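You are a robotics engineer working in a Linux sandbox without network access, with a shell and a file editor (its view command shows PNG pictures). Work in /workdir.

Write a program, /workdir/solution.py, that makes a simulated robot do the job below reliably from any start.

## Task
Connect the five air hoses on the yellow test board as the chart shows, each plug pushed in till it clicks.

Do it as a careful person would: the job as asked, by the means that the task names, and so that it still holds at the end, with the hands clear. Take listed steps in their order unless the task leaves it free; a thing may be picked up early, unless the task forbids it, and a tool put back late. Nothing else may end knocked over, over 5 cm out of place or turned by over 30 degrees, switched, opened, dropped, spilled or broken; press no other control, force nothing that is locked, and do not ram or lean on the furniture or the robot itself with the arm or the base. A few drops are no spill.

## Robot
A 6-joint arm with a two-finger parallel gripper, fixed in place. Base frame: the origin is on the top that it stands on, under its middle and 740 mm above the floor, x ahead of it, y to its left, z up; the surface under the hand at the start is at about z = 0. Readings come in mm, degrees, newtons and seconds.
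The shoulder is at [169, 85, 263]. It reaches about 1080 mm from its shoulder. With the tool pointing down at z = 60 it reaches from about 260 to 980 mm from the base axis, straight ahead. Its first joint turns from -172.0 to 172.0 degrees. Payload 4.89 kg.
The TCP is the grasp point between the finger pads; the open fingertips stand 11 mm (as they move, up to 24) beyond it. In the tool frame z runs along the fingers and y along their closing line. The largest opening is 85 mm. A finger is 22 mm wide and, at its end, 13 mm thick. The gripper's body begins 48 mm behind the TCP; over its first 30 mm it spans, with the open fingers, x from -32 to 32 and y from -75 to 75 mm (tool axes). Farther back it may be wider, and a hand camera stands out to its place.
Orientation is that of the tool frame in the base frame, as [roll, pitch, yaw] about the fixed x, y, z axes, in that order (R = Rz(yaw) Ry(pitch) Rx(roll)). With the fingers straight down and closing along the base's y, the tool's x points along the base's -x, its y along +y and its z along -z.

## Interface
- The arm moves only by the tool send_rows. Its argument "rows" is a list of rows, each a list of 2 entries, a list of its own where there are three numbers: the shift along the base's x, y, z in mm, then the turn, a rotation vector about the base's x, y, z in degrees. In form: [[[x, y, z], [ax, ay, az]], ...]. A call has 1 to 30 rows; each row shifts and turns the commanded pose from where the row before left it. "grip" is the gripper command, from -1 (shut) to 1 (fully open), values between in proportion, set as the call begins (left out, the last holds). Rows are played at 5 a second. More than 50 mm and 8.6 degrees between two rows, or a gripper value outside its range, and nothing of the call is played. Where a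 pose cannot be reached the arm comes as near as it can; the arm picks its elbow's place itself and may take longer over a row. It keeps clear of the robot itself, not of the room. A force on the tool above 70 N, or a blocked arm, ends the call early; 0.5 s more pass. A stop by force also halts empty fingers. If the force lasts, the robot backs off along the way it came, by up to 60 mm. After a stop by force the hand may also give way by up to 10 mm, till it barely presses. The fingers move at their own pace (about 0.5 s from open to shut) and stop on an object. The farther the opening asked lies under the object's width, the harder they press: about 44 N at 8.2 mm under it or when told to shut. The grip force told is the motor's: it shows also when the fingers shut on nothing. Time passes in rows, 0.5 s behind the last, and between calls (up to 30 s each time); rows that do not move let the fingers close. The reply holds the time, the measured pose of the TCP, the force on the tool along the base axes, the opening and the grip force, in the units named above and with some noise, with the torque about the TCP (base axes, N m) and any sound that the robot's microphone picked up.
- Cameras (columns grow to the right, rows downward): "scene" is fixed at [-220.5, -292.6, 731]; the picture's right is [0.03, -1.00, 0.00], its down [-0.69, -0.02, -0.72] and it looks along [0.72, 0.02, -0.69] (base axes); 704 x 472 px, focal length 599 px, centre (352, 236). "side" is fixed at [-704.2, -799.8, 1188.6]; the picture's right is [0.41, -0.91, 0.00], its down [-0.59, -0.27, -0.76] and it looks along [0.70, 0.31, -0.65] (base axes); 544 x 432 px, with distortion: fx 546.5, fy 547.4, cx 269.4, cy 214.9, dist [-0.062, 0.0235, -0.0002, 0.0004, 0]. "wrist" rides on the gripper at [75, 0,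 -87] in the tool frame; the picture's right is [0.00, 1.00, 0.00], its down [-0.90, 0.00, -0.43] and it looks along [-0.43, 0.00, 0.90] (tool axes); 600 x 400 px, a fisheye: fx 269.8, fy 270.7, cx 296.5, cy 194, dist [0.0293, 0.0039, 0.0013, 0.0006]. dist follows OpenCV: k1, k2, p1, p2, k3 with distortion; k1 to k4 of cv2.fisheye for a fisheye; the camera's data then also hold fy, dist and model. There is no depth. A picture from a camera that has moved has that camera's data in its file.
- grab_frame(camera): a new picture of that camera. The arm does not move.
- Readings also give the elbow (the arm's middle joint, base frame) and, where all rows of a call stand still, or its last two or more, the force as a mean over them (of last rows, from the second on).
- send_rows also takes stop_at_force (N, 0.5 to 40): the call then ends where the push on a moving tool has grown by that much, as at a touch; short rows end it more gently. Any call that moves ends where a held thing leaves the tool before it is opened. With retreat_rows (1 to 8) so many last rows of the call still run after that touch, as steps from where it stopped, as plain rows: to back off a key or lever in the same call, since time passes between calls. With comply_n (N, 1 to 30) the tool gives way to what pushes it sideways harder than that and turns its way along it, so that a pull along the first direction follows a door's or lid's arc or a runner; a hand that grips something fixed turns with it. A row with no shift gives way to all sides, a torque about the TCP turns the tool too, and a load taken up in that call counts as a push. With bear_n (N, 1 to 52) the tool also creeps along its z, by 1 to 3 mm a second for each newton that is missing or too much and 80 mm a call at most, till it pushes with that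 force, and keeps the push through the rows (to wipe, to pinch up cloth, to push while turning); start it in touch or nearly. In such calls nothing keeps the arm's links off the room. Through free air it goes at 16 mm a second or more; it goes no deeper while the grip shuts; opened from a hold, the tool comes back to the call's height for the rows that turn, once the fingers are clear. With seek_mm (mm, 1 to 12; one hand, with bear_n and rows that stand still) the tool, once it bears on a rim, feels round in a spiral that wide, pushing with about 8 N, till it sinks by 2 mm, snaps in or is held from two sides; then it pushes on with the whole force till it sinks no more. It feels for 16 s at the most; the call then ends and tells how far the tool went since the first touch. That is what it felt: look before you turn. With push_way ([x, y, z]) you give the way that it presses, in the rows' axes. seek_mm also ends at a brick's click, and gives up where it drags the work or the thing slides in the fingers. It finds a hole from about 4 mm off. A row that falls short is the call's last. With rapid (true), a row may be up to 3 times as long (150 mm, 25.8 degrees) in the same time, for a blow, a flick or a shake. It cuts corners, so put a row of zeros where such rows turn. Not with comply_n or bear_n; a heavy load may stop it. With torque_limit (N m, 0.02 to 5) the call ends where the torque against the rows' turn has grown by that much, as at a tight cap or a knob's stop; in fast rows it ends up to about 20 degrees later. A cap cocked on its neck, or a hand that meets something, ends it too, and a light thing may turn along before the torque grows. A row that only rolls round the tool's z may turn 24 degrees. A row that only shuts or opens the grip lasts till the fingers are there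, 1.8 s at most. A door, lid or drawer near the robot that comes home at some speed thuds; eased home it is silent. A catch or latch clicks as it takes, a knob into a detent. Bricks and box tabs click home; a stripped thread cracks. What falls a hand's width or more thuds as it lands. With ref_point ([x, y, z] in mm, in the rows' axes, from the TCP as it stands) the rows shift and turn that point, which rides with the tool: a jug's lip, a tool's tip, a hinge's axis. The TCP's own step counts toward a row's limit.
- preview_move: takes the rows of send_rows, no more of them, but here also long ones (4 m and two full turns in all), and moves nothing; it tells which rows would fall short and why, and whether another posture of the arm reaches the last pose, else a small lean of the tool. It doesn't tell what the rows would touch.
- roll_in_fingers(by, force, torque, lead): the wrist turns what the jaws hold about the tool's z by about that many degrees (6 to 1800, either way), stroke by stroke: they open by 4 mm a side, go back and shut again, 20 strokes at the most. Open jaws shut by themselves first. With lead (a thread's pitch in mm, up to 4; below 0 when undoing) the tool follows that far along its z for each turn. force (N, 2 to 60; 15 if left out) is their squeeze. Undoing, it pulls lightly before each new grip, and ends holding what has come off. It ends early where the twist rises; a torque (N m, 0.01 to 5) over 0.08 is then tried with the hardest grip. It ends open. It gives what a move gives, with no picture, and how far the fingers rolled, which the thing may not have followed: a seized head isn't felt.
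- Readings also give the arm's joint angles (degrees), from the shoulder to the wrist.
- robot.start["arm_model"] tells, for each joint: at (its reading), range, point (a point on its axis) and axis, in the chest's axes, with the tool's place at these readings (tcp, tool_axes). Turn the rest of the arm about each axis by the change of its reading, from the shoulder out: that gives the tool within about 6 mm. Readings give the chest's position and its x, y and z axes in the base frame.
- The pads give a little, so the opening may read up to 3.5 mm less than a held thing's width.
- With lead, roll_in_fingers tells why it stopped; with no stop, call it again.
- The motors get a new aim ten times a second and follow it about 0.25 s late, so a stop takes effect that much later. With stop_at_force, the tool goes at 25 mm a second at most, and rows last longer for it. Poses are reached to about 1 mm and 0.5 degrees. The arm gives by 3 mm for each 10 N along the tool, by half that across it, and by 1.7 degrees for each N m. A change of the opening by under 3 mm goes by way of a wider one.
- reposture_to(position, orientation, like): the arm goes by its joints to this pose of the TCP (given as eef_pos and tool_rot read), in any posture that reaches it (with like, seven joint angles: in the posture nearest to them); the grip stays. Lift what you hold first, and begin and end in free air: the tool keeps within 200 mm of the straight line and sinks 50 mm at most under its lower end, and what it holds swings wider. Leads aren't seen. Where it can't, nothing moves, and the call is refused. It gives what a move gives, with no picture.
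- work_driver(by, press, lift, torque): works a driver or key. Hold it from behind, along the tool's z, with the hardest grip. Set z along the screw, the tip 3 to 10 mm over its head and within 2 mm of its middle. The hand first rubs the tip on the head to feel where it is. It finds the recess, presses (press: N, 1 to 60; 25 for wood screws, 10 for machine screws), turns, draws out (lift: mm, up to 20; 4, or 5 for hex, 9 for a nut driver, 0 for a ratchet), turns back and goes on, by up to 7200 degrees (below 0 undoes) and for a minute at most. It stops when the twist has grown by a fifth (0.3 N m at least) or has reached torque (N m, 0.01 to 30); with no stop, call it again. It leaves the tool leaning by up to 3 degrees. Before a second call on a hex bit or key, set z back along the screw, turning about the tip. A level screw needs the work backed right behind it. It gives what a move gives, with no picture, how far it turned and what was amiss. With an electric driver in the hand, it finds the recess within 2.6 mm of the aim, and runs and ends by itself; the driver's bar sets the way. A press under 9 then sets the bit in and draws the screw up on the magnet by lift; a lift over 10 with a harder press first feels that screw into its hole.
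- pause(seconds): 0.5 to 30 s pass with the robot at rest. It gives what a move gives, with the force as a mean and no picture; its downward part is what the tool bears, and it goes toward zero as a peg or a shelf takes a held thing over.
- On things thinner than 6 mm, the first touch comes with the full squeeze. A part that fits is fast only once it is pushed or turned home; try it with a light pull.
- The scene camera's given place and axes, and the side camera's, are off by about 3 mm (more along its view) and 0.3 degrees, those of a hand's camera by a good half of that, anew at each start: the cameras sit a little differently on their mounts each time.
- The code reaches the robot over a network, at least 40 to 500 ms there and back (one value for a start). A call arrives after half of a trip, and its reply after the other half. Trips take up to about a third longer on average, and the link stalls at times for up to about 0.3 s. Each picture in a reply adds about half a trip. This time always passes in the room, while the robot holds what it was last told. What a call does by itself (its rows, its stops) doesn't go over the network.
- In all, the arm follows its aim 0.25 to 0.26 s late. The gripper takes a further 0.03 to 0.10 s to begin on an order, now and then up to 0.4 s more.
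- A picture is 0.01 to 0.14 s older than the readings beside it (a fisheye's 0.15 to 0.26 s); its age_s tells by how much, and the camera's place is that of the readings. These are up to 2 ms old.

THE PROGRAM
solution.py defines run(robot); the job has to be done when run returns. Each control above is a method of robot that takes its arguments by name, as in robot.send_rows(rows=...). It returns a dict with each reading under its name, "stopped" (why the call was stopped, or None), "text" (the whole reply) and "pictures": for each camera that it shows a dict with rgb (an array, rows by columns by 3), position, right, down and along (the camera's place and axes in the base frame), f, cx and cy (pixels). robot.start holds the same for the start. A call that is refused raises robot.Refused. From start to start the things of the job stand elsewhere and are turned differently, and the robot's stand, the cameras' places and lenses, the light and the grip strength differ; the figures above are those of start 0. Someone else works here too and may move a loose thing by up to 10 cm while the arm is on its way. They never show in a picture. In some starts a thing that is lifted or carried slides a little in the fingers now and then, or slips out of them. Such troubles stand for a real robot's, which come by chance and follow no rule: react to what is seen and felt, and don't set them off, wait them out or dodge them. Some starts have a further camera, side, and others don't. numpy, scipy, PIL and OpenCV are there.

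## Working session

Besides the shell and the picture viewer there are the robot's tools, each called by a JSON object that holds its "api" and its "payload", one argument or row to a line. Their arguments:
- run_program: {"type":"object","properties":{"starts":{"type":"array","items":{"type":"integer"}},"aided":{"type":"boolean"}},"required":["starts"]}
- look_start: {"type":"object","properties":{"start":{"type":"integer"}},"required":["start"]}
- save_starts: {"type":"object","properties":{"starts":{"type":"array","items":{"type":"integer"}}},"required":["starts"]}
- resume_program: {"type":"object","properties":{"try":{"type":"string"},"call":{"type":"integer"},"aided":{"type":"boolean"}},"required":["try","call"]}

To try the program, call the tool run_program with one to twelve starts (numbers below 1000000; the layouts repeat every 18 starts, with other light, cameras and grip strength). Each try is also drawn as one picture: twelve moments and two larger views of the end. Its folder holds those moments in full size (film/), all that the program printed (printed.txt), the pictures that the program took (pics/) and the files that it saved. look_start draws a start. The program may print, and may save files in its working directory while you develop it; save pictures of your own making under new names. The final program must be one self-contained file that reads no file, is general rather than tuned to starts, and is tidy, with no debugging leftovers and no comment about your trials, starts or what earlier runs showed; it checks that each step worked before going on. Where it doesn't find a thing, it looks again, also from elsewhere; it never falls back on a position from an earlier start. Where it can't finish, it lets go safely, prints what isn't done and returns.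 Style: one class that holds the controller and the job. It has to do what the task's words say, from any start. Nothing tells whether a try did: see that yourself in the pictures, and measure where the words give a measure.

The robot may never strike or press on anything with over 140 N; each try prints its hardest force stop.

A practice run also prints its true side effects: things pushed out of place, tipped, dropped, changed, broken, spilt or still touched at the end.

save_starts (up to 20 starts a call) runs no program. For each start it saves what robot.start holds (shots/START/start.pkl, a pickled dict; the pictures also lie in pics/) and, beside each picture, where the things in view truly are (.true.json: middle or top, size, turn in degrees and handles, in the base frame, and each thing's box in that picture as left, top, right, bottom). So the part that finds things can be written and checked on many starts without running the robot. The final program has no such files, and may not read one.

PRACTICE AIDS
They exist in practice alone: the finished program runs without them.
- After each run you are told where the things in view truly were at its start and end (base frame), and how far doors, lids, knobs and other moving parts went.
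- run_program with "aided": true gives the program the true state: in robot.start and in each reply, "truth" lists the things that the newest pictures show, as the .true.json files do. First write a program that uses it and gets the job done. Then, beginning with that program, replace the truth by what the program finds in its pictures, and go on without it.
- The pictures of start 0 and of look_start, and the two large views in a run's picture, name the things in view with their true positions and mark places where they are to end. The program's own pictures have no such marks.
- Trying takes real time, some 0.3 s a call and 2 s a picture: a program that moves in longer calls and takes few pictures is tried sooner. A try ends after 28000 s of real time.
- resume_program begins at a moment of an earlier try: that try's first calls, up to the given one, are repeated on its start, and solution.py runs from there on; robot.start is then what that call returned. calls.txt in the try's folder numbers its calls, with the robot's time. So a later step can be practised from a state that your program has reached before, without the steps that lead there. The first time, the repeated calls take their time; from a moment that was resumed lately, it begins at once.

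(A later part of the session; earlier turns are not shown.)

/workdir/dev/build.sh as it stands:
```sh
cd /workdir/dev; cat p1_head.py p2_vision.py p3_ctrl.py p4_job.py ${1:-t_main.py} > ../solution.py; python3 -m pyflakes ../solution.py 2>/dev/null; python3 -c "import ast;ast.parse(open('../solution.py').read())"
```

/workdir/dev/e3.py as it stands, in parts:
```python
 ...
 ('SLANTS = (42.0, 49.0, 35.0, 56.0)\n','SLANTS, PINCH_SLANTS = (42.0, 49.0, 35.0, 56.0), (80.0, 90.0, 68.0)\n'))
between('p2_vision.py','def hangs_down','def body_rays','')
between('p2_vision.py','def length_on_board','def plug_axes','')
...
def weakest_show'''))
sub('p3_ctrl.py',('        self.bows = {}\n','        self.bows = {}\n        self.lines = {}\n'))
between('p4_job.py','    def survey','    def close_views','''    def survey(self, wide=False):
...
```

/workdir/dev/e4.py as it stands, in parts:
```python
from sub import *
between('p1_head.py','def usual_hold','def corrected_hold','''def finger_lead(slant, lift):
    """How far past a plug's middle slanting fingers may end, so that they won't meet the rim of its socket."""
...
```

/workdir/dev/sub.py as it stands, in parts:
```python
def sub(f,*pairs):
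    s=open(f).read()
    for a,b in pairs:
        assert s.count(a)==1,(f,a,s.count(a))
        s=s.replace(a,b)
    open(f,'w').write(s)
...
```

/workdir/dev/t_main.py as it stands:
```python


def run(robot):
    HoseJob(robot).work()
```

```bash
cd /workdir/dev; sed -n 1,430p p4_job.py
```

```text
    def survey(self, wide=False):
        """Views of the table in front of the board, and of the board; if wide, from places farther apart."""
        if wide:
            stations = [((-240, -150, 0), -55), ((-120, 30, 30), -70), ((130, 30, 30), -70), ((290, -140, 0), -55)]
        else:
            stations = [((-140, -130, 0), -55), ((10, -115, 0), 30), ((0, 10, 30), -70), ((150, -130, 0), -55)]
        sides = np.r_[np.roll((0, -60, 60), self.setbacks), -120, 120]
        views = []
        for target, back in stations[::1 if self.pose[0][0] < 0 else -1]:
            self.look_at(target, [(side, back, height) for side in sides for height in (340, 385)], (270, 250, 290))
            views.append(self.look())
        if self.table_edge is None:
            self.table_edge = find_table_edge(views)
        self.keep("wide" if wide else "survey", views=views)
        return views

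    def close_views(self, place, azimuth):
        """Two views of a plug from close by, if possible from either side of the azimuth in which it points."""
        heights, alongs, sides = spread((175, 230, 290), (50, 0, -60, 110), (90, -90, 45, -45, 0, 150, -150))
        offsets = np.outer(sides, heading(azimuth + 90)) + np.outer(alongs, heading(azimuth)) + np.outer(heights, UP)
        costs = (heights - 175) / 8 + np.abs(alongs - 40) / 25 + np.abs(np.abs(sides) - 90) / 30
        views = []
        for _ in range(2):
            self.look_at(place, offsets, azimuth + np.array([0, 20, -20, 45, -45, 90, -90]), costs)
            views.append(self.look())
            apart = np.degrees(np.arccos(np.clip(-unit(offsets) @ sight_line(views[0], place), -1, 1)))
            costs = costs + np.maximum(50 - apart, 0) ** 2 / 40
        return views

    # Taking a plug

    def grasp_choices(self, centre, azimuth, dip, sequel, slants=SLANTS):
        """Ways to take a plug by its body, the fingers slanting along it from behind, and what they cost.

        The sequel gives, for each slant, the stances from which the plug could then be pushed in.
        """
        slants, lifts, skews = spread(slants, (-2, 0, 1, 1.5, 2, 3, 4.5, 6), (0, 8, -8, 16, -16, 24, -24))
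        axes = heading(azimuth + skews, dip)
        rotations = tool_axes(azimuth + skews, 90 - slants - dip)
        ends = centre + finger_lead(slants, lifts)[:, None] * axes + lifts[:, None] * heading(azimuth + skews, dip - 90)
        positions = ends - FINGER_REACH * rotations[:, :, 2]
        costs, joints = self.pose_costs(positions, rotations, tips=0.2, body=6.0)
        costs += self.pose_costs(positions - BACK_OFF * rotations[:, :, 2], rotations)[0] / 2
        costs += ((slants - slants[0]) / 6) ** 2 + (lifts + 2) ** 2 / 6 + 3 * np.maximum(lifts - 3, 0) ** 2
        costs += (skews / 6) ** 2
        for slant, stances in sequel.items():
            winding = np.maximum(np.abs(stances.rolls - joints[slants == slant, 5:]) - stances.free_roll, 0)
            costs[slants == slant] += (stances.costs + winding).min(1)
        return costs, positions, rotations, axes

    def plan_grasp(self, plug, views, sequel, like=False):
        """The best way to take a plug that keeps the fingers off the other hoses."""
        azimuth, dip = plug.angles[:2]
        centre = plug.centre
        if centre[2] < (3 if plug.bare else 11.5) and abs(dip) < 9:
            centre, dip = np.r_[centre[:2], 2.5 if plug.bare else BODY_HALF[2]], 0.0
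        costs, positions, rotations, axes = self.grasp_choices(centre, azimuth, dip, sequel,
                                                               PINCH_SLANTS if plug.bare else SLANTS)
        costs += 55 * sum(np.linalg.norm(centre - place) < 12 for place in self.refused)
        if like:
            costs[np.abs(self.posture(positions, rotations)[0][:, 5] - self.reading["joint angles"][-1]) > 40] = np.inf
        fingers = positions[:, None] + finger_points(PICK_OPENING, 3.0) @ rotations.transpose(0, 2, 1)
        touches = {other: touched_volume(views, other, centre, fingers) for other in PLAN if other != plug.colour}

        def costs_without(moved):
            return costs + 3 * np.sqrt(sum(count for other, count in touches.items() if other not in moved))

        best = int(np.argmin(costs_without(())))
        return SimpleNamespace(plug=plug, centre=centre, axis=axes[best], pose=(positions[best], rotations[best]),
                               cost=costs_without(())[best], costs_without=costs_without, touches={other: int(n[best]) for other, n in touches.items() if n[best]})

    def take(self, colour, place, azimuth, sequel, limit=np.inf):
        """Look at the plug near this place from close by, once more on the way in, and grasp it if that is handy."""
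        for _ in range(3):
            views = self.close_views(place, azimuth)
            plugs = [plug for plug in find_plugs(views, colour) or [fit_plug(views, colour, place)]
                     if plug and plug.sound and np.linalg.norm(plug.centre - place) < 110]
            if not plugs:
                self.keep("lost", views=views, colour=colour, place=place)
                self.note("MISHAP0", "not seen", colour)
                azimuth += 30
                continue
            plug = min(plugs, key=lambda plug: np.linalg.norm(plug.centre - place))
            place, azimuth = plug.centre, plug.angles[0]
            for socket in self.seated_ends(colour):
                self.bows[colour] = hose_bow(socket, plug.centre, plug.axis)[:-3]
            with self.ignoring(colour):
                grasp = self.plan_grasp(plug, views, sequel)
            if not grasp.cost < limit:
                self.keep("dear", views=views, colour=colour, place=place)
                self.tell(plug)
                self.note("dear", grasp.cost, limit, grasp.touches)
                return False
            position, rotation = grasp.pose
            self.travel([(position - BACK_OFF * rotation[:, 2], rotation)])
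            views.append(self.look())
            plug = fit_plug(views, colour, plug.centre, plug.angles)
            self.tell(plug)
            self.keep("take", plug=plug, views=views)
            if plug and plug.sound and np.linalg.norm(plug.centre - place) < 4:
                with self.ignoring(colour):
                    grasp = self.plan_grasp(plug, views, sequel, like=True)
                self.note("grasp", grasp.cost, grasp.touches)
                if grasp.cost < np.inf:
                    self.close_on(colour, grasp.centre, grasp.axis, grasp.pose)
                    self.bows.pop(colour, None)
                    return True
        return False

    def pinch(self, grasp):
        """Take a hose by a bare stretch, as neither of its plugs can be had."""
        position, rotation = grasp.pose
        self.travel([(position - BACK_OFF * rotation[:, 2], rotation)])
        self.close_on(grasp.plug.colour, grasp.centre, grasp.axis, grasp.pose, bare=True)

    def close_on(self, colour, centre, axis, pose, bare=False):
        """Slide the open fingers over a plug's body or a bare hose, feeling for things in the way, and shut them."""
        position, rotation = pose
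        self.move([(position - 20 * rotation[:, 2], rotation)], 15.0, settle=2)
        if self.follow([pose], 3.0, stop_at_force=5.0):
            self.note("touch", (self.pose[0] - position) @ rotation)
            self.move([(self.pose[0] - 1.0 * rotation[:, 2], rotation)])
        if (position - self.pose[0]) @ rotation[:, 2] < 5:
            self.rest(4, grip=-1.0)
        least, most = (2.5, 9) if bare else (9, 17 if centre[2] < 9 else 21)
        if not least < self.reading["opening"] < most:
            self.note("closed", self.reading["opening"], (self.pose[0] - position) @ rotation)
            self.refused.append(centre)
            raise RuntimeError(f"the fingers did not get the {colour} plug")
        position, rotation = self.pose
        self.opening = self.reading["opening"]
        self.hold = SimpleNamespace(colour=colour, place=(centre - position) @ rotation * (1, 0, 1), far_end=None, least=least,
                                    slant=np.degrees(np.arctan2(axis @ rotation[:, 0], axis @ rotation[:, 2])))
        self.note("hold", self.reading["opening"], self.reading["grasp_force"], self.hold.place, self.hold.slant)

    def seated_stance(self, socket):
        """The handiest way to grasp the plug that stands in a socket: its cost, the fingers' slant and the azimuth."""
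        colour = self.seated[socket]
        trailing = azimuth_of(self.bows[colour][10] - SOCKETS[socket])
        with self.ignoring(colour, socket):
            return min((cost + abs(slant - SLANTS[0]) / 3, slant, azimuth) for slant in SLANTS
                       for stances in [self.stances(usual_hold(slant), socket, trailing)]
                       for cost, azimuth in zip(stances.costs, stances.azimuths))

    def grip_seated(self, socket, rise=0.0):
        """Grasp the plug that stands in a socket, so far above its seat."""
        colour = self.seated[socket]
        cost, slant, azimuth = self.seated_stance(socket)
        self.note("grip seated", socket, rise, cost, slant, azimuth)
        if cost == np.inf:
            raise RuntimeError(f"the plug in {socket} can't be reached")
        position, rotation = socket_pose(usual_hold(slant), socket, azimuth, TIP - SEATED - rise - 1)
        with self.ignoring(None, socket):
            self.travel([(position - BACK_OFF * rotation[:, 2], rotation)])
        try:
            self.close_on(colour, SOCKETS[socket] + (SEATED + rise) * UP, -UP, (position, rotation))
        finally:
            if self.reading["opening"] < 5:
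                del self.seated[socket]
                self.pressed = [other for other in self.pressed if other != socket]

    def held_plug(self):
        """The middle and the axis of the held plug."""
        position, rotation = self.pose
        slant = np.radians(self.hold.slant)
        return position + rotation @ self.hold.place, rotation @ (np.sin(slant), 0, np.cos(slant))

    def check_hold(self, least_score):
        """See whether the plug still sits in the fingers, and how far it has slid."""
        view = self.look()
        centre, axis = self.held_plug()
        shift, score = body_shift(view, self.hold.colour, centre, axis)
        self.keep("hold", views=[view], pose=self.pose, hold=self.hold)
        self.tell(SimpleNamespace(colour=self.hold.colour, centre=centre, axis=axis, angles=np.array([azimuth_of(self.pose[1][:, 0]), 90, 0]), errors=[self.reading["opening"]], grow=shift, stub=score))
        if self.reading["opening"] < self.hold.least or (abs(shift) > 9 if score > 0.45 else score < least_score):
            raise RuntimeError(f"the {self.hold.colour} plug sits badly in the fingers")
        if score > 0.45:
            self.hold.place = self.hold.place + (shift + 0.5) * axis @ self.pose[1]

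    def back_off(self):
        """Draw the open fingers back along themselves, rising too where the wrist would come near things."""
        position, rotation = self.pose
        ends = position - BACK_OFF * rotation[:, 2] + np.outer((0, 15, 30), UP)
        room = np.minimum(*[self.clearances(position + part * (ends - position), np.stack([rotation] * 3)).body
                            for part in (0.5, 1.0)])
        self.move([(ends[np.argmax(np.minimum(room, 12))], rotation)], 12.0)

    def release(self):
        """Open the fingers, and draw them back if they are down among things."""
        self.hold = None
        self.set_opening(PICK_OPENING)
        if self.pose[0][2] < 120:
            self.back_off()

    # Carrying

    def steer(self, stages, limit=np.inf):
        """The cheapest smooth way for the held plug through one choice of each stage; None if it exceeds the limit.

        A stage gives for each choice the plug's middle, the hand's azimuth, the plug's dip and a cost.
        """
        usual_step = np.array([10.0, 10.0, 12.0, 20.0, 20.0, 28.0])
        position, rotation = self.pose
        lifted = (position + 35 * UP, rotation)
        total, before, trail = np.zeros(1), self.posture(lifted[0][None], rotation[None])[0], []
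        for centres, azimuths, dips, costs in stages:
            positions, rotations = held_pose(self.hold, centres, azimuths, dips)
            more, joints = self.pose_costs(positions, rotations, tips=2.0, opening=self.opening)
            effort = cdist(joints / usual_step, before / usual_step, "sqeuclidean")
            ways = np.where(effort < 9, total + effort, np.inf)
            trail.append((positions, rotations, ways.argmin(1)))
            total, before = ways.min(1) + costs + more, joints
            if total.min() == np.inf:
                self.note("steer fails at", len(trail), len(stages))
                return None
        way, choice = [], total.argmin()
        for positions, rotations, earlier in trail[::-1]:
            way.insert(0, (positions[choice], rotations[choice]))
            choice = earlier[choice]
        self.note("steer", total.min(), [round(azimuth_of(r[:, 0]) % 360) for _, r in way], self.path_cost([lifted] + way, 5.0))
        return [lifted] + way if self.path_cost([lifted] + way, 5.0) < limit else None

    def carry(self, way):
        self.move(way[:1], 10.0, settle=0)
        self.move(way[1:], 18.0, 6.0, settle=2)

    def edge_risk(self, places):
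        return np.maximum(self.table_edge + 100 - places[..., 1], 0) / 20

    def hanging_stages(self, spot, facing, heights_down):
        """Peel the held hose up from over its far end, carry it hanging, and lower that end toward a spot."""
        centre, axis = self.held_plug()
        first_dip = dip_of(axis)
        far_end = np.clip(self.hold.far_end, (-260, self.table_edge + 80, 0), (330, 40, 0))
        azimuths, heights, nods, dx, dy = spread(range(0, 360, 15), (345, 310), (0, -15, 15), (0, -70, 70), (0, 50, -40))
        strays = (345 - heights) / 35 + np.abs(nods) / 15 + np.hypot(dx, dy) / 50
        stages = []
        for rise, along in zip((0.25, 0.45, 0.65, 0.85) + (1.0,) * 8, (0.0,) * 4 + tuple(np.linspace(0, 1, 8))):
            under = far_end + along * (spot - far_end) + np.stack([dx, dy, 0 * dx], 1)
            centres = centre + rise * (hanging_place(under, azimuths, heights) - centre)
            askew = (1 - rise) * (wrap(azimuths - azimuth_of(centre - far_end)) / 30) ** 2
            stages.append((centres, azimuths, first_dip + rise * (HANG_DIP + nods - first_dip),
                           strays + askew + self.edge_risk(centres) + self.edge_risk(under)))
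        swings, nods = spread(range(-30, 31, 15), (0, -15, 15))
        for height in heights_down:
            stages.append((hanging_place(spot, facing + swings, height), facing + swings, HANG_DIP + nods,
                           (swings / 15) ** 2 + np.abs(nods) / 8))
        return stages

    def landing_stages(self, plan):
        """With the held hose's free end on the table: stand the plug up, turn the short way, and come over a socket."""
        start = hanging_place(landing_spot(plan.socket, plan.bearing), plan.facing, 245.0)
        goal = SOCKETS[plan.socket] + 70 * UP
        swings, nods, sides, rises = spread(range(-60, 166, 15), (0, -15, -30), (0, 50, -50, 100, -100), (0, -25, 35))
        azimuths = plan.bearing + 180 + np.copysign(1, wrap(plan.azimuth - plan.bearing - 180)) * swings
        stages = []
        for t in (0.2, 0.4, 0.6, 0.8, 1.0):
            strays = (1 - t) * np.outer(sides, heading(plan.facing + 90)) + np.outer(rises, UP) * (t < 1)
            costs = ((1 - t) * (azimuths - plan.facing) / 25) ** 2 + crowding(azimuths, plan.bearing)
            costs += np.abs(nods) / 15 + np.linalg.norm(strays, axis=1) / 30
            dips = np.interp(t, (0, 0.4), (HANG_DIP, 90)) + nods
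            stages.append((start + t * (goal - start) + strays, azimuths, dips, costs))
        stances = self.stances(self.hold, plan.socket, plan.bearing)
        stances.costs += ((stances.azimuths - plan.azimuth) / 15) ** 2
        return stages + [self.socket_stage(plan.socket, stances)]

    @staticmethod
    def socket_stage(socket, stances):
        return SOCKETS[socket] + (TIP + 18) * UP, stances.azimuths, 90.0, stances.costs

    def round_stages(self, anchor, goal, last_dip):
        """Swing the held plug round the front of its hose's seated end, to over a place."""
        centre, axis = self.held_plug()
        bearings = [wrap(azimuth_of(place - anchor) + 90) - 90 for place in (centre, goal)]
        radii = [np.linalg.norm((place - anchor)[:2]) for place in (centre, goal)]
        dips = dip_of(axis), last_dip
        swings, nods, bulges, heights = spread(range(-60, 171, 10), (0, -15, -30), (0, -40, 30), (0, 45, -20))
        swings *= np.sign(anchor[0] - max(centre, goal, key=lambda place: place[1])[0]) or 1
        stages = []
        for t in np.linspace(0, 1, 10)[1:-1]:
            bearing = np.interp(t, (0, 1), bearings)
            radius = np.minimum(np.interp(t, (0, 1), radii) + bulges * np.sin(np.pi * t), 265)
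            centres = anchor * (1, 1, 0) + np.outer(radius, heading(bearing)) + np.outer(125 + heights, UP)
            costs = (swings / 90) ** 2 + np.abs(nods) / 15 + np.abs(bulges) / 40 + np.abs(heights) / 30
            stages.append((centres, bearing + swings, np.interp(t, (0, 0.8), dips) + nods,
                           costs + crowding(bearing + swings, bearing + 180)))
        return stages

    def hangs_over_edge(self, colour):
        """Whether the scene camera shows a hose of this colour across the table's front edge."""
        picture = self.robot.grab_frame(camera="scene")["pictures"]["scene"]
        view = placed_view(make_view(picture), self.origin, self.axes, np.zeros(6))
        strip = level_grid((-450, 450), (self.table_edge + 12, self.table_edge + 25), HOSE_RADIUS, 2.0)
        thin = cv2.morphologyEx(sample(view, hue_map(view, HUES[colour]), strip), cv2.MORPH_TOPHAT, np.ones((1, 21)))
        return bool((thin.max(1) > 0.6).all())

    def clutter_cost(self, lane):
        """How ill the held hose would lie in a lane: on other hoses and their plugs, above all those that come first."""
        cost = 0.0
        for colour, line in self.lines.items():
            gaps = cdist(lane[:, :2], line[:, :2])
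            near = ramp(35 - gaps.min(1), 0, 25)
            cover = 5 * near.mean() + 3 * near.max() + np.maximum(50 - gaps[:, [0, -1]].min(0), 0).sum() / 7
            cost += cover * (1 + (colour in COMES_AFTER[self.hold.colour])) + 6 * near[-6:].mean()
        return cost

    def lay_down(self):
        """Lay the held hose along the board where it is least in the way of the other hoses."""
        lanes = []
        for x, y, facing in product(range(-140, 261, 50), np.arange(-95.0, self.table_edge + 115, -12.0),
                                    (180, 170, 190, 20)):
            lane = np.array([x, y, 4.0]) + np.linspace(-185, 185, 75)[:, None] * heading(facing)
            spot, end = lane[0] - TRAIL * heading(facing), lane[-1]
            if min(spot[1] - 60, end[1]) < self.table_edge + 60 or max(spot[1], end[1]) > -80 or end[0] > 300:
                continue
            poses = held_pose(self.hold, np.array([hanging_place(spot, facing, 300.0), end + 16 * UP]), facing,
                              np.array([HANG_DIP, 0.0]))
            cost = self.pose_costs(*poses, tips=2.0)[0].sum() + self.edge_risk(end) - spot[1] / 40
            if cost < np.inf:
                lanes.append((cost + self.clutter_cost(lane), spot, facing))
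        laid, least_y = 0, self.table_edge
        for cost, spot, facing in sorted(lanes, key=lambda lane: lane[0])[:60:3]:
            if spot[1] < least_y:
                continue
            self.note("lane", cost, spot, facing)
            swings = np.array([0.0, 10, -10, 20, -20])
            way = self.steer(self.hanging_stages(spot, facing, (305.0,)) + [
                (spot + reach * heading(facing) + height * UP, facing + swings, dip, np.abs(swings) / 10)
                for reach, height, dip in TRAILING_PATH])
            if way:
                self.hold.far_end = spot
                self.carry(way)
                laid += 1
                if laid == 3 or not self.hangs_over_edge(self.hold.colour):
                    break
                self.note("MISHAP0", "over the edge")
                least_y = min(spot[1] + 50, -110)
        if not laid:
            raise RuntimeError("no room to lay the hose down")
        self.release()

    # Plugging in

    def stances(self, hold, socket, trailing=None):
        """The sides from which the hand may push a plug into a socket, with their costs and wrist rolls."""
        azimuths = np.arange(130.0, 411.0, 5.0)
        positions, rotations = socket_pose(hold, socket, azimuths, TIP - SEATED)
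        costs, joints = self.pose_costs(positions, rotations, tips=-5.0, body=4.0, opening=2 * BODY_HALF[1])
        costs += self.pose_costs(positions + 40 * UP, rotations, tips=3.0)[0] / 2
        costs += self.pose_costs(positions - BACK_OFF * rotations[:, :, 2], rotations, tips=3.0)[0] / 2
        costs += np.abs(azimuths - 270) / 40 + (0 if trailing is None else crowding(azimuths, trailing))
        return SimpleNamespace(azimuths=azimuths, costs=costs, rolls=joints[:, 5], free_roll=120.0)

    def first_sequel(self, colour):
        """For each slant, the handiest stance at either socket of a loose hose, which may turn freely on the way."""
        return {slant: SimpleNamespace(rolls=0.0, free_roll=360.0, costs=min(
            self.stances(usual_hold(slant), socket).costs.min() for socket in PLAN[colour])) for slant in SLANTS}

    def second_sequel(self, first, second):
        trailing = azimuth_of(SOCKETS[first] - SOCKETS[second])
        return {slant: self.stances(usual_hold(slant), second, trailing) for slant in SLANTS}

    def waiting_costs(self, first, second):
        """For bearings round a hose's first socket: the cost of taking its other plug from there to the second."""
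        sequel = self.second_sequel(first, second)
        costs = [self.grasp_choices(landing_spot(first, bearing) + 18 * UP, bearing, 42.0, sequel)[0].min()
                 for bearing in BEARINGS]
        return np.minimum(costs, 120)

    def spot_cost(self, colour, spot, views):
        """How ill a free plug rests in a spot: among other hoses, near the table's edge or near the board."""
        around = level_grid((-36, 37), (-36, 37), 4, 3) + spot
        exposed = 1 + 6 * ramp(self.table_edge + 75 - around[..., 1], 0, 40)
        clutter = sum((presence(views, other, around) * exposed).mean() for other in PLAN if other != colour)
        return 20 * clutter + self.edge_risk(spot) + max(self.table_edge + 50 - spot[1], 0, (spot[1] + 140) / 6)

    def resting_costs(self, colour, views):
        """For bearings round a hose's seated end: the cost of leaving its free plug there."""
        first, second = self.sockets_of(colour)
        with self.ignoring(colour):
            waiting = gaussian_filter1d(self.waiting_costs(first, second), 1.2)
        return waiting + [self.spot_cost(colour, spot, views) for spot in landing_spot(first, BEARINGS)]

    def plan_landings(self, views):
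        """Sockets for the held plug, with bearings on which the other plug can await its turn; the best first."""
        colour = self.hold.colour
        plans = []
        for first, second in (PLAN[colour], PLAN[colour][::-1]):
            waiting = self.waiting_costs(first, second)
            after_sweep = minimum_filter1d(gaussian_filter1d(waiting, 1.2), 11) + 35
            waiting = gaussian_filter1d(np.minimum(waiting, after_sweep), 1.3)
            waiting += [self.spot_cost(colour, spot, views) for spot in landing_spot(first, BEARINGS)]
            for bearing in np.arange(195.0, 346.0, 10.0):
                spot = landing_spot(first, bearing)
                if not self.table_edge + 50 < spot[1] < -95:
                    continue
                stances = self.stances(self.hold, first, bearing)
                swings = np.arange(-60.0, 61.0, 15.0)
                facings = bearing + 180 + swings
                hanging = held_pose(self.hold, hanging_place(spot, facings, 280.0), facings, HANG_DIP)
                hangs, joints = self.pose_costs(*hanging)
                turns = wrap(stances.azimuths - bearing - 180)
                costs = (hangs + (swings / 15) ** 2)[:, None] + stances.costs + turning_cost(turns)
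                costs += np.maximum(np.abs(stances.rolls - joints[:, 5:]) - stances.free_roll, 0)
                rests = drifted(first, bearing, turns)
                costs += np.interp(rests, BEARINGS, waiting).mean(1)
                swing, stance = np.unravel_index(costs.argmin(), costs.shape)
                rest = rests[stance].mean()
                cost = costs.min() + self.spot_cost(colour, spot, views)
                cost += 40 * sum(socket == first and abs(old - bearing) < 25 for socket, old in self.botched)
                plans.append(SimpleNamespace(cost=cost, socket=first, bearing=bearing, facing=facings[swing], rest=rest,
                                             azimuth=stances.azimuths[stance]))
        return sorted(plans, key=lambda plan: plan.cost)

    def depth_in(self, socket):
        return SOCKETS[socket][2] + TIP - self.held_plug()[0][2]

    def feel_tip(self, socket, azimuth):
        """Touch the socket's outside with the plug's tip: how much farther toward the hand it is than thought."""
        position, rotation = socket_pose(self.hold, socket, azimuth, 4.0)
        for side in (1, -1):
            out = side * heading(azimuth)
            start = position + 20 * out
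            if self.pose_costs([start], [rotation], tips=1.0, body=4.0, opening=self.opening)[0][0] < np.inf:
                self.move([(start + 14 * UP, rotation), (start, rotation)], 5.0, settle=3)
                touched = self.follow([(position - 3 * out, rotation)], 0.6, stop_at_force=2.0)
                gap = (self.pose[0] - position) @ out
                self.move([(self.pose[0] + 2 * out + rise * UP, rotation) for rise in (0, 14)], 5.0, settle=0)
                self.note("feel", side, bool(touched), side * (TOUCH_GAP - gap))
```

```bash
cd /workdir/dev; sed -n 431,880p p4_job.py
```

```text
                return np.clip(side * (TOUCH_GAP - gap), -11, 11)
        return 0.0

    def aim_tip(self, socket, azimuth, extra_lean):
        """Correct the hold by touch; most of the tip's offset comes from the plug's turning in the fingers.

        Tells whether the tip was about where it was thought to be.
        """
        offset = self.feel_tip(socket, azimuth)
        lean = 0.6 * np.degrees(offset / TIP_LEVER) + extra_lean
        for part in (1.0, 0.6, 0.3, 0.0):
            hold = corrected_hold(self.hold, offset, part * lean)
            position, rotation = socket_pose(hold, socket, azimuth, TIP - SEATED)
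            places = position - np.outer((0, 25, BACK_OFF), rotation[:, 2])
            if self.pose_costs(places, [rotation] * 3, tips=-6.0, body=3.0, opening=self.opening)[0].max() < np.inf:
                break
        self.note("lean", lean, part, hold.slant)
        self.hold = hold
        return abs(offset) < 7

    def rock_in(self, socket, azimuth):
        """Bear on a plug that has stuck half-way in, and rock it round its tip as far as there is room."""
        position, rotation = self.pose
        pivot = SOCKETS[socket] - 4 * UP
        sizes, phases = np.minimum(np.arange(1, 15) / 4, 1)[:, None], np.radians(45.0 * np.arange(14))[:, None]
        tilts = sizes * (5 * np.cos(phases) * heading(azimuth + 90) + 3 * np.sin(phases) * heading(azimuth))
        turns = Rotation.from_rotvec(tilts, degrees=True).as_matrix()
        room = self.pose_costs(pivot + turns @ (position - pivot), turns @ rotation, tips=-6.0, body=4.0,
                               opening=self.opening)[0] < np.inf
        steps = np.diff(np.pad(tilts * room[:, None], ((1, 2), (0, 0))), axis=0) @ self.axes.T
        self.send([[[0, 0, 0], step.tolist()] for step in steps], bear_n=18, comply_n=2, push_way=[0, 0, -1],
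                  ref_point=(self.axes @ (pivot - position)).tolist())
        self.note("MISHAP0", "rock", socket, int(room.sum()), self.depth_in(socket), self.heard.split(), str(self.reading["stopped"])[:50])

    def press_home(self, socket):
        """Push the held plug on down till the force rises."""
        position, rotation = self.pose
        stopped = self.follow([(position - (21 - self.depth_in(socket)) * UP, rotation)], 1.0, stop_at_force=15.0)
        self.note("press", bool(stopped), self.depth_in(socket), self.reading["force"], self.heard.split())
        for _ in range(4):
            if self.reading["force"][2] > 6:
                self.follow([(self.pose[0] + TOOL_GIVE * self.reading["force"][2] * UP, self.pose[1])], 3.0)
                self.note("eased", self.depth_in(socket), self.reading["force"])

    def push_in(self, socket):
        """Push the held plug into the socket under it till it clicks, and let go of it."""
        azimuth = azimuth_of(self.pose[1][:, 0])
        for extra_lean in (0, -5, 10, -5):
            self.check_hold(0.2 if extra_lean else -1.0)
            if not self.aim_tip(socket, azimuth, extra_lean) and not self.aim_tip(socket, azimuth, 0):
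                raise RuntimeError(f"the {self.hold.colour} plug has turned in the fingers")
            self.move([socket_pose(self.hold, socket, azimuth, depth) for depth in (-10.0, -5.0)], 5.0, 3.0, settle=2)
            self.listen()
            stopped = self.follow([socket_pose(self.hold, socket, azimuth, 7.0)], 1.5, stop_at_force=4.0)
            self.note("push", bool(stopped), self.depth_in(socket), (self.held_plug()[0] - SOCKETS[socket])[:2], self.reading["force"], self.heard.split())
            if stopped and self.depth_in(socket) < 6.5:
                self.rest(5, bear_n=16, seek_mm=3, push_way=[0, 0, -1])
                self.note("seek", str(self.reading["stopped"])[17:50], self.depth_in(socket), (self.held_plug()[0] - SOCKETS[socket])[:2], self.heard.split())
            for _ in range(2):
                if "snap" not in self.heard and self.depth_in(socket) > 3:
                    self.rock_in(socket, azimuth)
            if self.depth_in(socket) > 3:
                self.press_home(socket)
            if "snap" in self.heard:
                self.seated[socket] = self.hold.colour
                self.expect_bow(self.hold.colour)
                return self.release()
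            self.note("MISHAP0", "no click", socket)
            self.move([(self.pose[0] + 22 * UP, self.pose[1])], 5.0)
            self.move([socket_pose(self.hold, socket, azimuth, -18.0)], 5.0, settle=2)
        raise RuntimeError(f"the plug did not click into {socket}")

    def listen(self):
        """Begin to listen afresh; a plug that was heard to pop out calls for a check of all."""
        self.doubt |= "pop" in self.heard
        if set(self.heard.split()) - {"snap"}: self.note("MISHAP0", "heard", self.heard.split())
        self.heard = ""

    # The job

    def seated_ends(self, colour):
        return [socket for socket in PLAN[colour] if socket in self.seated]

    def sockets_of(self, colour):
        """The two sockets of a hose, one that has its plug coming first."""
        return sorted(PLAN[colour], key=lambda socket: socket not in self.seated)

    def plug_first(self, views):
        """Carry the held hose to one of its sockets, set the free end down in front, and push the held plug in."""
        colour = self.hold.colour
        plans = [plan for plan in self.plan_landings(views) if plan.cost < 220][:8]
        for limit, plan in product((90.0, np.inf), plans):
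            spot = landing_spot(plan.socket, plan.bearing)
            self.note("landing", plan.cost, plan.socket, plan.bearing, plan.rest - plan.bearing)
            way = self.steer(self.hanging_stages(spot, plan.facing, (300.0, 245.0)) + self.landing_stages(plan), limit)
            if way:
                self.hold.far_end = spot
                self.carry(way)
                self.film()
                self.expect_free_end(colour, plan.socket, plan.rest)
                self.planned[colour] = (plan.socket, plan.bearing)
                return self.push_in(plan.socket)
        self.note("MISHAP0", "regrasp", [round(p.cost) for p in self.plan_landings(views)[:3]])
        self.shifted.append(colour)
        self.lay_down()

    def expect_free_end(self, colour, socket, bearing):
        self.landings[colour] = bearing
        self.bows[colour] = hose_bow(socket, landing_spot(socket, bearing) + 18 * UP, heading(bearing, 42))[:-3]

    def expect_bow(self, colour):
        """Set the bow of a hose that isn't held by which of its ends are seated."""
        first, second = self.sockets_of(colour)
        if second in self.seated:
            self.bows[colour] = hose_bow(first, SOCKETS[second] + SEATED * UP, -UP)
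        elif first in self.seated:
            self.expect_free_end(colour, first, self.landings[colour])
        else:
            self.bows.pop(colour, None)

    def urgency(self, colour):
        """A hose that ends at the limit of the arm's reach should come early, while there is most room."""
        far_socket = self.origin + self.axes @ SOCKETS[PLAN[colour][1]]
        return max(np.linalg.norm((far_socket - self.arm.pivot)[:2]) - 770, 0) / 4

    def choose_move(self, grasps, crossings):
        """Think through the order of the loose hoses. Gives the first grasp, and whether that hose only goes aside."""
        edge = self.table_edge
        slipping = {colour for colour, line in self.lines.items() if (line[:, 1] < edge - 10).sum() > 6}
        across = {colour for colour, line in self.lines.items() if (line[:, 1] > BOARD_PARTS[0, 0, 1] + 22).sum() > 11}
        harms = [[(c.upper, drag_harm(self.lines[c.upper], c.place, grasp.plug.far_end, edge)) for c in crossings
                  if c.lower == grasp.plug.colour] for grasp in grasps]

        def after_grasp(colour, aside, moved, waiting):
            moved |= {colour}
            if aside:
                return 25 + 25 * self.shifted.count(colour) + 60 * bool(slipping - moved) + rest(moved, waiting)
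            if waiting & set(COMES_AFTER[colour]):
                return np.inf
            return 60 * bool((slipping | across) - moved) - self.urgency(colour) + 0.85 * rest(moved, waiting - {colour})

        def moves(moved, waiting):
            for grasp, harm in zip(grasps, harms):
                if grasp.plug.colour not in moved:
                    cost = grasp.costs_without(moved).min() + sum(part for upper, part in harm if upper not in moved)
                    for aside in (True,) if grasp.plug.bare else (False, True):
                        yield cost + 30 * grasp.plug.bare + after_grasp(grasp.plug.colour, aside, moved, waiting), grasp, aside

        @cache
        def rest(moved, waiting):
            blind = [(8 if colour in moved else 150) + after_grasp(colour, False, moved, waiting) for colour in waiting]
            return min(blind + [move[0] for move in moves(moved, waiting)], default=0.0)

        awaited = frozenset(colour for colour in PLAN if not self.seated_ends(colour) and self.unseen[colour] < 6)
        cost, grasp, aside = min(moves(frozenset(), awaited), key=lambda move: move[0], default=(np.inf, None, False))
        self.note("moves", slipping or "", across or "", *[f"{g.plug.colour[0]}{'~' * g.plug.bare}{g.centre[0]:.0f}{'a' * a}={c:.0f}" for c, g, a in sorted(moves(frozenset(), awaited), key=lambda move: move[0])[:6]], *[f"{c.upper[0]}>{c.lower[0]}" for c in crossings])
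        if cost == np.inf:
            raise RuntimeError("no hose can be taken")
        return grasp, aside

    def find_loose_hoses(self):
        """Look for the loose hoses, also from elsewhere if one doesn't show. Gives their plugs and the views."""
        loose = [colour for colour in PLAN if not self.seated_ends(colour)]
        views = self.survey()
        hoses = {colour: find_hose(views, colour, self.table_edge) for colour in loose}
        missing = [colour for colour in loose if not hoses[colour][0]]
        if missing:
            self.note("MISHAP0", "missing", missing)
            views += self.attempt(lambda: self.survey(wide=True)) or []
            hoses.update({colour: find_hose(views, colour, self.table_edge) for colour in missing})
        self.lines = {colour: line for colour, (plugs, line) in hoses.items() if plugs}
        for colour in loose:
            self.unseen[colour] = 0 if colour in self.lines else self.unseen[colour] + 1
        return [plug for plugs, _ in hoses.values() for plug in plugs], views

    def begin_hose(self):
        """Connect one end of the next hose, or first move a hose that is in the way of that."""
        plugs, views = self.find_loose_hoses()
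        grasps = [self.plan_grasp(plug, views, {}) for plug in plugs]
        for colour, line in self.lines.items():
            if all(grasp.cost > 40 for grasp in grasps if grasp.plug.colour == colour):
                grasps += [self.plan_grasp(stretch, views, {}) for stretch in bare_stretches(colour, line)]
        self.note("grasps", *[f"{g.plug.colour}{g.centre.round().astype(int).tolist()}={g.cost:.0f}{''.join(c[0] for c in g.touches)}" for g in grasps if not g.plug.bare])
        grasp, aside = self.choose_move(grasps, find_crossings(views, self.lines))
        plug, colour = grasp.plug, grasp.plug.colour
        self.note("CHOSE", colour, "aside" if aside else "", "bare" if plug.bare else "")
        del self.lines[colour]
        if plug.bare:
            self.pinch(grasp)
        elif not self.take(colour, plug.centre, plug.angles[0], {} if aside else self.first_sequel(colour)):
            self.refused.append(plug.centre)
            raise RuntimeError(f"the {colour} plug could not be made out or reached")
        self.hold.far_end = plug.far_end
        if aside:
            self.shifted.append(colour)
            self.lay_down()
        else:
            self.plug_first(views)

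    def look_round(self, colour, socket, bearing):
        """Look where a free plug would rest on a bearing from a socket: the places that might be it, and the view."""
        spot = landing_spot(socket, bearing)
        self.look_at(spot, [back * heading(bearing) + height * UP for height in (320, 370) for back in (0, -60, -120)],
                     bearing + np.array([0, 20, -20, 45, -45, 90, -90]))
        view = self.look()
        self.keep("landed", views=[view], colour=colour)
        mouths = np.array(list(SOCKETS.values())) - view.position
        places = [view.position + ray * (view.position[2] - 18) / -ray[2] for ray in body_rays(view, colour)
                  if np.linalg.norm(np.cross(mouths, ray), axis=1).min() > 14]
        return [place for place in places if 200 < np.linalg.norm((place - SOCKETS[socket])[:2]) < 330
                and np.linalg.norm(place - spot) < 330 and self.table_edge - 20 < place[1] < 100], view

    def find_free_end(self, colour, socket):
        """Where the free plug of a hose with one end in this socket rests, or None; and the views that were taken."""
        places, view = self.look_round(colour, socket, self.landings[colour])
        spot, views = landing_spot(socket, self.landings[colour]), [view]
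        if len(places) != 1:
            self.note("MISHAP0", "free end not at once", len(places))
            views += self.survey()
            places = [plug.centre for plug in find_plugs(views, colour)] + places
        for bearing in (355.0, 185.0):
            if not places:
                places, _ = self.attempt(lambda: self.look_round(colour, socket, bearing)) or ([], None)
        place = min(places, key=lambda place: np.linalg.norm(place - spot), default=None)
        if place is not None: self.note("landed", place - spot, bearing_of(socket, place), np.linalg.norm((place - SOCKETS[socket])[:2]))
        return place, views

    def sweep(self, colour, place, costs):
        """Push the bow of a hose round its seated end with shut fingers, till its free plug rests in a better spot."""
        socket = self.sockets_of(colour)[0]
        foot, start = SOCKETS[socket] * (1, 1, 0), bearing_of(socket, place)
        reach = np.linalg.norm((place - foot)[:2])
        insets, leads, azimuths, tilts = spread((1, 3, 5), (48, 34), range(0, 360, 20), (0, 20, -20))
        rotations = tool_axes(azimuths, tilts)
        touches = self.bows[colour][-insets.astype(int)]
        radii, heights = np.linalg.norm((touches - foot)[:, :2], axis=1), np.maximum(touches[:, 2] - 32, 22)
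        for goal in BEARINGS[np.argsort(costs + np.abs(BEARINGS - start) / 5)[:10]]:
            side, track = np.sign(goal - start), foot + reach * heading(np.linspace(start, goal, 9))
            if abs(goal - start) < 12 or track[:, 1].min() < min(self.table_edge + 45, place[1] - 1):
                continue
            first = bearing_of(socket, touches) - side * np.degrees(leads / radii)
            last = goal + side * (4 * self.tries[colour] - 6)
            arc = [first + part * (last - first) for part in (0, 0, 0.25, 0.5, 0.75, 1, 0.8, 0.8)]
            path = [foot + radii[:, None] * heading(bearings) + np.outer(heights + lift, UP)
                    - FINGER_REACH * rotations[:, :, 2] for bearings, lift in zip(arc, (90, 0, 0, 0, 0, 0, 0, 90))]
            with self.ignoring(colour):
                total, joints = zip(*[self.pose_costs(positions, rotations, tips=5.0) for positions in path])
            total = np.max(total, 0) + 2.5 * insets - leads / 3 + np.abs(tilts) / 10 + crowding(azimuths, start + 180)
            total[np.ptp(np.array(joints)[:, :, 5], axis=0) > 90] = np.inf
            total += self.pose_costs(path[0], rotations)[0] / 4
            best = total.argmin()
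            if total[best] < 60:
                self.note("MISHAP0", "sweep", colour, start, goal, total[best], insets[best], leads[best], azimuths[best], tilts[best])
                way = [(positions[best], rotations[best]) for positions in path]
                self.travel([(way[0][0] + 10 * UP, way[0][1])])
                self.set_opening(2.0)
                self.move(way[1:], 10.0)
                self.set_opening(PICK_OPENING)
                return self.expect_free_end(colour, socket, goal)
        self.tries[colour] += 2
        raise RuntimeError(f"the {colour} hose can't be swept to a better spot")

    def replug(self, colour):
        """Pull the one seated plug of a hose out again, and begin that hose anew."""
        socket = self.sockets_of(colour)[0]
        self.note("MISHAP0", "replug", colour)
        self.botched.append(self.planned[colour])
        self.tries[colour] = 0
        self.grip_seated(socket)
        self.hold.far_end = landing_spot(socket, self.landings[colour])
        del self.seated[socket], self.bows[colour]
        self.listen()
        self.move([(self.pose[0] + 25 * UP, self.pose[1])], 3.0)
        self.heard = ""
        self.plug_first([])

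    def finish_hose(self, colour):
        """Connect the free end of a hose; if it can't be had where it rests, move it or begin the hose anew."""
        first, second = self.sockets_of(colour)
        self.expect_bow(colour)
        self.tries[colour] += 1
        place, views = self.find_free_end(colour, first)
        if place is None or self.tries[colour] > 7:
            return self.replug(colour)
        bearing = bearing_of(first, place)
        self.expect_free_end(colour, first, bearing)
        costs = self.resting_costs(colour, views)
        with self.ignoring(colour):
            sequel = self.second_sequel(first, second)
        limit = costs.min() + 15 + 12 * self.tries[colour] if self.tries[colour] < 5 else np.inf
        if not self.take(colour, place, bearing, sequel, limit):
            return self.sweep(colour, place, costs)
        stances = self.stances(self.hold, second, azimuth_of(SOCKETS[first] - SOCKETS[second]))
        way = self.steer(self.round_stages(SOCKETS[first], SOCKETS[second], 90.0) + [self.socket_stage(second, stances)])
        if not way:
            raise RuntimeError(f"no clear way to {second}")
        self.carry(way)
        self.push_in(second)
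        self.film()

    def inspect(self):
        """Look at the seated plugs; press again on those that stand high or don't show. Tells whether all were home."""
        slopes, distances, azimuths = spread((13, 21, 30), (195, 235), (270, 250, 290, 232, 308))
        views = []
        for target in ((-260, 59, 85), (-125, 35, 80), (-20, 0, 80), (60, 0, 80), (222, 59, 85)):
            self.look_at(target, heading(azimuths, -slopes) * distances[:, None], (270, 250, 290, 232, 308),
                         slopes + distances / 10 + np.abs(azimuths - 270) / 10)
            views.append(self.look())
        self.keep("inspect", views=views)
        suspects = {}
        for socket, colour in self.seated.items():
            collar = SOCKETS[socket] + COLLAR * UP
            sights = [collar_rise(view, colour, SOCKETS[socket]) for view in views
                      if sample(view, view.free, collar) > 0.9 and np.linalg.norm(view.position - collar) < 290]
            rises = [rise for rise, score in sights if score > 0.5]
            self.note("inspect", socket, np.round(sights, 1))
            play = 1.3 if self.doubt else 1.6 if self.seated_stance(socket)[0] < 40 else 2.8
            if not rises and self.pressed.count(socket) < 1 + self.doubt:
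                suspects[socket] = 0.0
            elif rises and np.median(rises) > play + self.pressed.count(socket):
                suspects[socket] = np.median(rises)
        for socket, rise in suspects.items():
            self.note("MISHAP0", "press again", socket, rise)
            self.pressed.append(socket)
            self.grip_seated(socket, rise)
            self.press_home(socket)
            self.release()
        self.doubt = False
        return not suspects

    def put_down(self):
        """Put the held plug back on the table."""
        colour = self.hold.colour
        if not self.seated_ends(colour):
            return self.lay_down()
        socket = self.sockets_of(colour)[0]
        costs = self.resting_costs(colour, []) + np.abs(BEARINGS - self.landings[colour]) / 10
        swings = np.arange(-60.0, 61.0, 10.0)
        for bearing in BEARINGS[np.argsort(costs)[:12:2]]:
            spot = landing_spot(socket, bearing)
            way = self.steer(self.round_stages(SOCKETS[socket], spot, 42.0) + [
                (spot + height * UP, bearing + swings, 42.0, np.abs(swings) / 10) for height in (90, 55, 24)])
            if way:
                self.note("put down", bearing)
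                self.carry(way)
                return self.expect_free_end(colour, socket, bearing)
        raise RuntimeError("no clear way back to the table")

    def recover(self):
        """After a setback: put down what is still held, and let go."""
        self.setbacks += 1
        self.bows = {colour: bow for colour, bow in self.bows.items() if self.seated_ends(colour)}
        self.rest(2)
        if self.hold and self.reading["opening"] > self.hold.least:
            centre = self.held_plug()[0]
            if centre[2] > 30 and all(np.linalg.norm(centre - SOCKETS[socket]) > 22 for socket in self.seated):
                self.attempt(self.put_down)
        self.attempt(self.release)
        for colour in PLAN:
            self.expect_bow(colour)

    def step(self):
        """Do the next piece of the job; tells whether all is done."""
        ends = {colour: len(self.seated_ends(colour)) for colour in PLAN}
        self.listen()
        if not self.calibrated:
            self.locate_board()
        if self.doubt or len(self.seated) == len(SOCKETS):
            return self.inspect() and len(self.seated) == len(SOCKETS)
        if 1 in ends.values():
            self.finish_hose(min(ends, key=lambda colour: ends[colour] != 1))
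        else:
            self.begin_hose()
        return False

    def attempt(self, action):
        """Gives what an action gives, or None if it met with trouble."""
        try:
            return action()
        except (RuntimeError, ValueError, LookupError, TypeError, self.robot.Refused) as trouble:
            print(f"Setback: {trouble}")
            self.note("MISHAP" if isinstance(trouble, RuntimeError) else "MISHAP0", repr(trouble)[:120])
            if not isinstance(trouble, RuntimeError): import traceback; traceback.print_exc()
            self.film()
            return None

    def withdraw(self):
        """Take the hand up, clear of the board and the hoses."""
        self.look_at((0, -100, 0), [(x, -70, z) for z in (385, 430) for x in (0, 100, -100)], (270, 250, 290))

    def work(self):
        done = False
        for _ in range(MOST_STEPS):
            done = self.attempt(self.step)
            if done or self.setbacks == MOST_SETBACKS:
                break
            if done is None:
                self.recover()
        if self.hold:
            self.recover()
        if self.calibrated:
            self.attempt(self.withdraw)
        for colour, sockets in PLAN.items():
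            for socket in sockets:
                if socket not in self.seated:
                    print(f"Not done: the {colour} hose is not plugged into {socket}.")
        if not done and len(self.seated) == len(SOCKETS):
            print("Not done: the last check that all plugs are home.")
        self.note("SEATED", len(self.seated), done, "setbacks", self.setbacks)

    # DEV
    def film(self):
        self.robot.grab_frame(camera="scene")

    def keep(self, tag, **things):
        import pickle, gzip
        if "views" in things:
            things["views"] = [SimpleNamespace(**{**vars(v), "colours": {}, "rgb": v.raw, "raw": None, "free": v.free > 0.5}) for v in things["views"]]
        state = {k: v for k, v in vars(self).items() if k not in ("robot", "log")}
        state["reading"] = {k: v for k, v in self.reading.items() if k != "pictures"}
        pickle.dump((things, state), gzip.open(f"k{self.reading['time_s']:04.0f}_{tag}.pkl", "wb", 1))

    def tell(self, plug):
        if plug is None:
            return self.note("plug None")
        off = None
        if self.truth:
            T = [(np.array(t["centre"]) - self.origin) @ self.axes for t in self.truth if t["name"] == plug.colour + " hose plug"]
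            H = [(np.array(c) - self.origin) @ self.axes for t in self.truth if t["name"] == plug.colour + " air hose" for c in t["corners"]]
            if T:
                q = min(T, key=lambda q: np.linalg.norm(q - plug.centre))
                A = plug_axes(*plug.angles[:2], 0)
                off = (q - plug.centre) @ A - (2.5, 0, 0)
                if H:
                    d = unit(q - min(H, key=lambda h: np.linalg.norm(h - q))) @ A
                    off = np.r_[off, np.degrees(d[1:])]
        self.note(" plug", plug.centre.round(1), plug.angles.round(), np.array(plug.errors), plug.grow, plug.stub, "true off", None if off is None else off.round(1))

    def note(self, *things):
        line = f"[{self.reading['time_s']:.0f}] " + " ".join(str(np.round(np.asarray(t, float), 2).tolist() if isinstance(t, (np.ndarray, float, np.floating)) else t) for t in things)
        open("log.txt", "a").write(line + "\n")
        if things[0] in ("MISHAP", "MISHAP0", "SEATED"):
            print(line)
```

```bash
cd /workdir/dev; cat sub.py; python3 - <<'E'
from sub import *
sub('p4_job.py',("limit = costs.min() + 15 + 12 * self.tries[colour]","limit = costs.min() + 30 + 12 * self.tries[colour]"))
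E
sh build.sh; ls /workdir/runs | tail -20; ls /workdir/runs/029_start90 | head -80; python3 -m pyflakes --version; python3 -m pycodestyle --version; python3 -m flake8 --version; python3 -m black --version
```

```text
def sub(f,*pairs):
    s=open(f).read()
    for a,b in pairs:
        assert s.count(a)==1,(f,a,s.count(a))
        s=s.replace(a,b)
    open(f,'w').write(s)
def between(f,a,b,new):
    s=open(f).read(); i=s.index(a); j=s.index(b,i+1); open(f,'w').write(s[:i]+new+s[j:])
028_start83
028_start86
028_start87
028_start88
029_start101
029_start103
029_start106
029_start108
029_start109
029_start117
029_start90
029_start91
029_start92
029_start94
029_start95
029_start99
030_start19
030_start91
031_start19
031_start91
calls.txt
film
film.png
k0036_survey.pkl
k0065_take.pkl
k0098_hold.pkl
k0128_landed.pkl
k0139_take.pkl
k0154_hold.pkl
k0189_survey.pkl
k0215_take.pkl
k0248_hold.pkl
k0280_landed.pkl
k0290_take.pkl
k0310_hold.pkl
k0348_survey.pkl
k0370_take.pkl
k0405_hold.pkl
k0438_landed.pkl
k0458_take.pkl
k0472_hold.pkl
k0508_survey.pkl
k0525_take.pkl
k0557_hold.pkl
k0584_landed.pkl
k0605_take.pkl
k0626_hold.pkl
k0668_survey.pkl
k0685_take.pkl
k0717_hold.pkl
k0743_landed.pkl
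k0772_take.pkl
k0792_hold.pkl
k0842_inspect.pkl
log.txt
pics
printed.txt
solution.py
python3.13: No module named pyflakes
python3.13: No module named pycodestyle
python3.13: No module named flake8
python3.13: No module named black
```

View /workdir/start0/pics/000_scene.png

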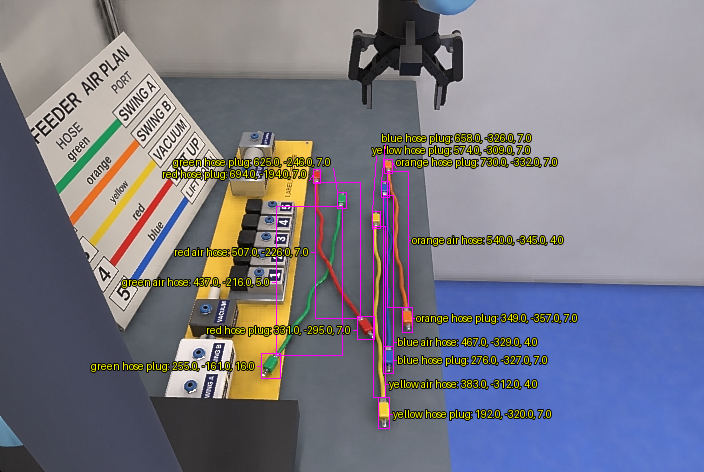

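```bash
cd /workdir/dev; cat > final.py <<'E'
"""Make the final program from the development parts."""
import ast, re, sys
src = "".join(open(f).read() for f in ("p1_head.py", "p2_vision.py", "p3_ctrl.py", "p4_job.py", "t_main.py"))
i, j = src.index("\n    # DEV\n"), src.index("\n\ndef run(robot)")
src = src[:i] + src[j:]
DEV = {"note", "keep", "tell", "film"}
def is_dev(n):
    if isinstance(n, ast.Expr) and isinstance(n.value, ast.Call) and isinstance(n.value.func, ast.Attribute):
        f = n.value.func
        return (isinstance(f.value, ast.Name) and f.value.id == "self" and f.attr in DEV) or f.attr == "print_exc"
    if isinstance(n, ast.Import):
        return n.names[0].name == "traceback"
    return isinstance(n, ast.If) and not n.orelse and all(map(is_dev, n.body))
drop = set()
for n in ast.walk(ast.parse(src)):
    if is_dev(n):
        drop |= set(range(n.lineno, n.end_lineno + 1))
src = "".join(l for k, l in enumerate(src.splitlines(True), 1) if k not in drop)
exec(open("final_subs.py").read())
for a, b in SUBS:
    assert src.count(a) == 1, (a, src.count(a))
    src = src.replace(a, b)
out = sys.argv[1] if len(sys.argv) > 1 else "../solution.py"
open(out, "w").write(src)

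# checks
tree = ast.parse(src)
for k, l in enumerate(src.splitlines(), 1):
    if len(l) > 120: print("long", k, len(l), l.strip()[:70])
    if l != l.rstrip(): print("trailing", k)
for f in ast.walk(tree):
    if isinstance(f, ast.FunctionDef):
        st = {n.id for n in ast.walk(f) if isinstance(n, ast.Name) and isinstance(n.ctx, ast.Store)}
        st |= {a.arg for a in f.args.args if a.arg != "self"}
        ld = {n.id for n in ast.walk(f) if isinstance(n, ast.Name) and isinstance(n.ctx, ast.Load)}
        if st - ld - {"_"}: print("unused in", f.name, st - ld - {"_"})
words = re.findall(r"\w+", src)
for n in ast.walk(tree):
    names = []
    if isinstance(n, ast.FunctionDef) and not n.name.startswith("__") and n.name != "run": names = [n.name]
    if isinstance(n, (ast.Import, ast.ImportFrom)): names = [a.asname or a.name for a in n.names]
    if isinstance(n, ast.Name) and n.id.isupper(): names = [n.id]
    for name in names:
        if words.count(name) < 2: print("never used", name)
loaded = {n.attr for n in ast.walk(tree) if isinstance(n, ast.Attribute) and isinstance(n.ctx, ast.Load)}
stored = {n.attr for n in ast.walk(tree) if isinstance(n, ast.Attribute) and isinstance(n.ctx, ast.Store)}
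stored |= {k.arg for n in ast.walk(tree) if isinstance(n, ast.Call) and getattr(n.func, "id", "") == "SimpleNamespace" for k in n.keywords if k.arg}
print("attributes never read:", stored - loaded)
import builtins
defined = set(dir(builtins)) | {n.id for n in ast.walk(tree) if isinstance(n, ast.Name) and isinstance(n.ctx, ast.Store)} | {n.name for n in ast.walk(tree) if isinstance(n, (ast.FunctionDef, ast.ClassDef, ast.ExceptHandler))} | {a.arg for n in ast.walk(tree) if isinstance(n, ast.arguments) for a in n.args + ([n.vararg] if n.vararg else []) + ([n.kwarg] if n.kwarg else [])} | {a.asname or a.name for n in ast.walk(tree) if isinstance(n, (ast.Import, ast.ImportFrom)) for a in n.names}
print("undefined:", {n.id for n in ast.walk(tree) if isinstance(n, ast.Name)} - defined)
methods = {n.name for n in ast.walk(tree) if isinstance(n, ast.FunctionDef)}
print("unknown self.x:", {n.attr for n in ast.walk(tree) if isinstance(n, ast.Attribute) and getattr(n.value, "id", "") == "self"} - methods - stored)
print(len(src.splitlines()), "lines")
E
echo 'SUBS = []' > final_subs.py; python3 final.py /tmp/final.py
```

```text
long 572 143 return SimpleNamespace(colour=colour, centre=v[:3], angles=v[3:6], axi
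long 614 122 scores -= np.tile((bends ** 2).sum(1) / 1500, len(paths)) + np.abs(poi
long 672 196 crossings.append(SimpleNamespace(upper=upper, lower=lower, place=a[i].
long 1072 163 cost=costs_without(())[best], costs_without=costs_without, touches={ot
long 1124 127 self.hold = SimpleNamespace(colour=colour, place=(centre - position) @
long 1221 121 azimuths, heights, nods, dx, dy = spread(range(0, 360, 15), (345, 310)
long 1284 121 """How ill the held hose would lie in a lane: on other hoses and their
long 1541 121 return 60 * bool((slipping | across) - moved) - self.urgency(colour) +
long 1548 127 yield cost + 30 * grasp.plug.bare + after_grasp(grasp.plug.colour, asi
long 1686 121 way = self.steer(self.round_stages(SOCKETS[first], SOCKETS[second], 90
unused in feel_tip {'touched'}
unused in press_home {'stopped'}
attributes never read: {'touches', 'grow', 'stub', 'votes', 'truth', 'errors', 'raw'}
undefined: set()
unknown self.x: set()
1796 lines
```

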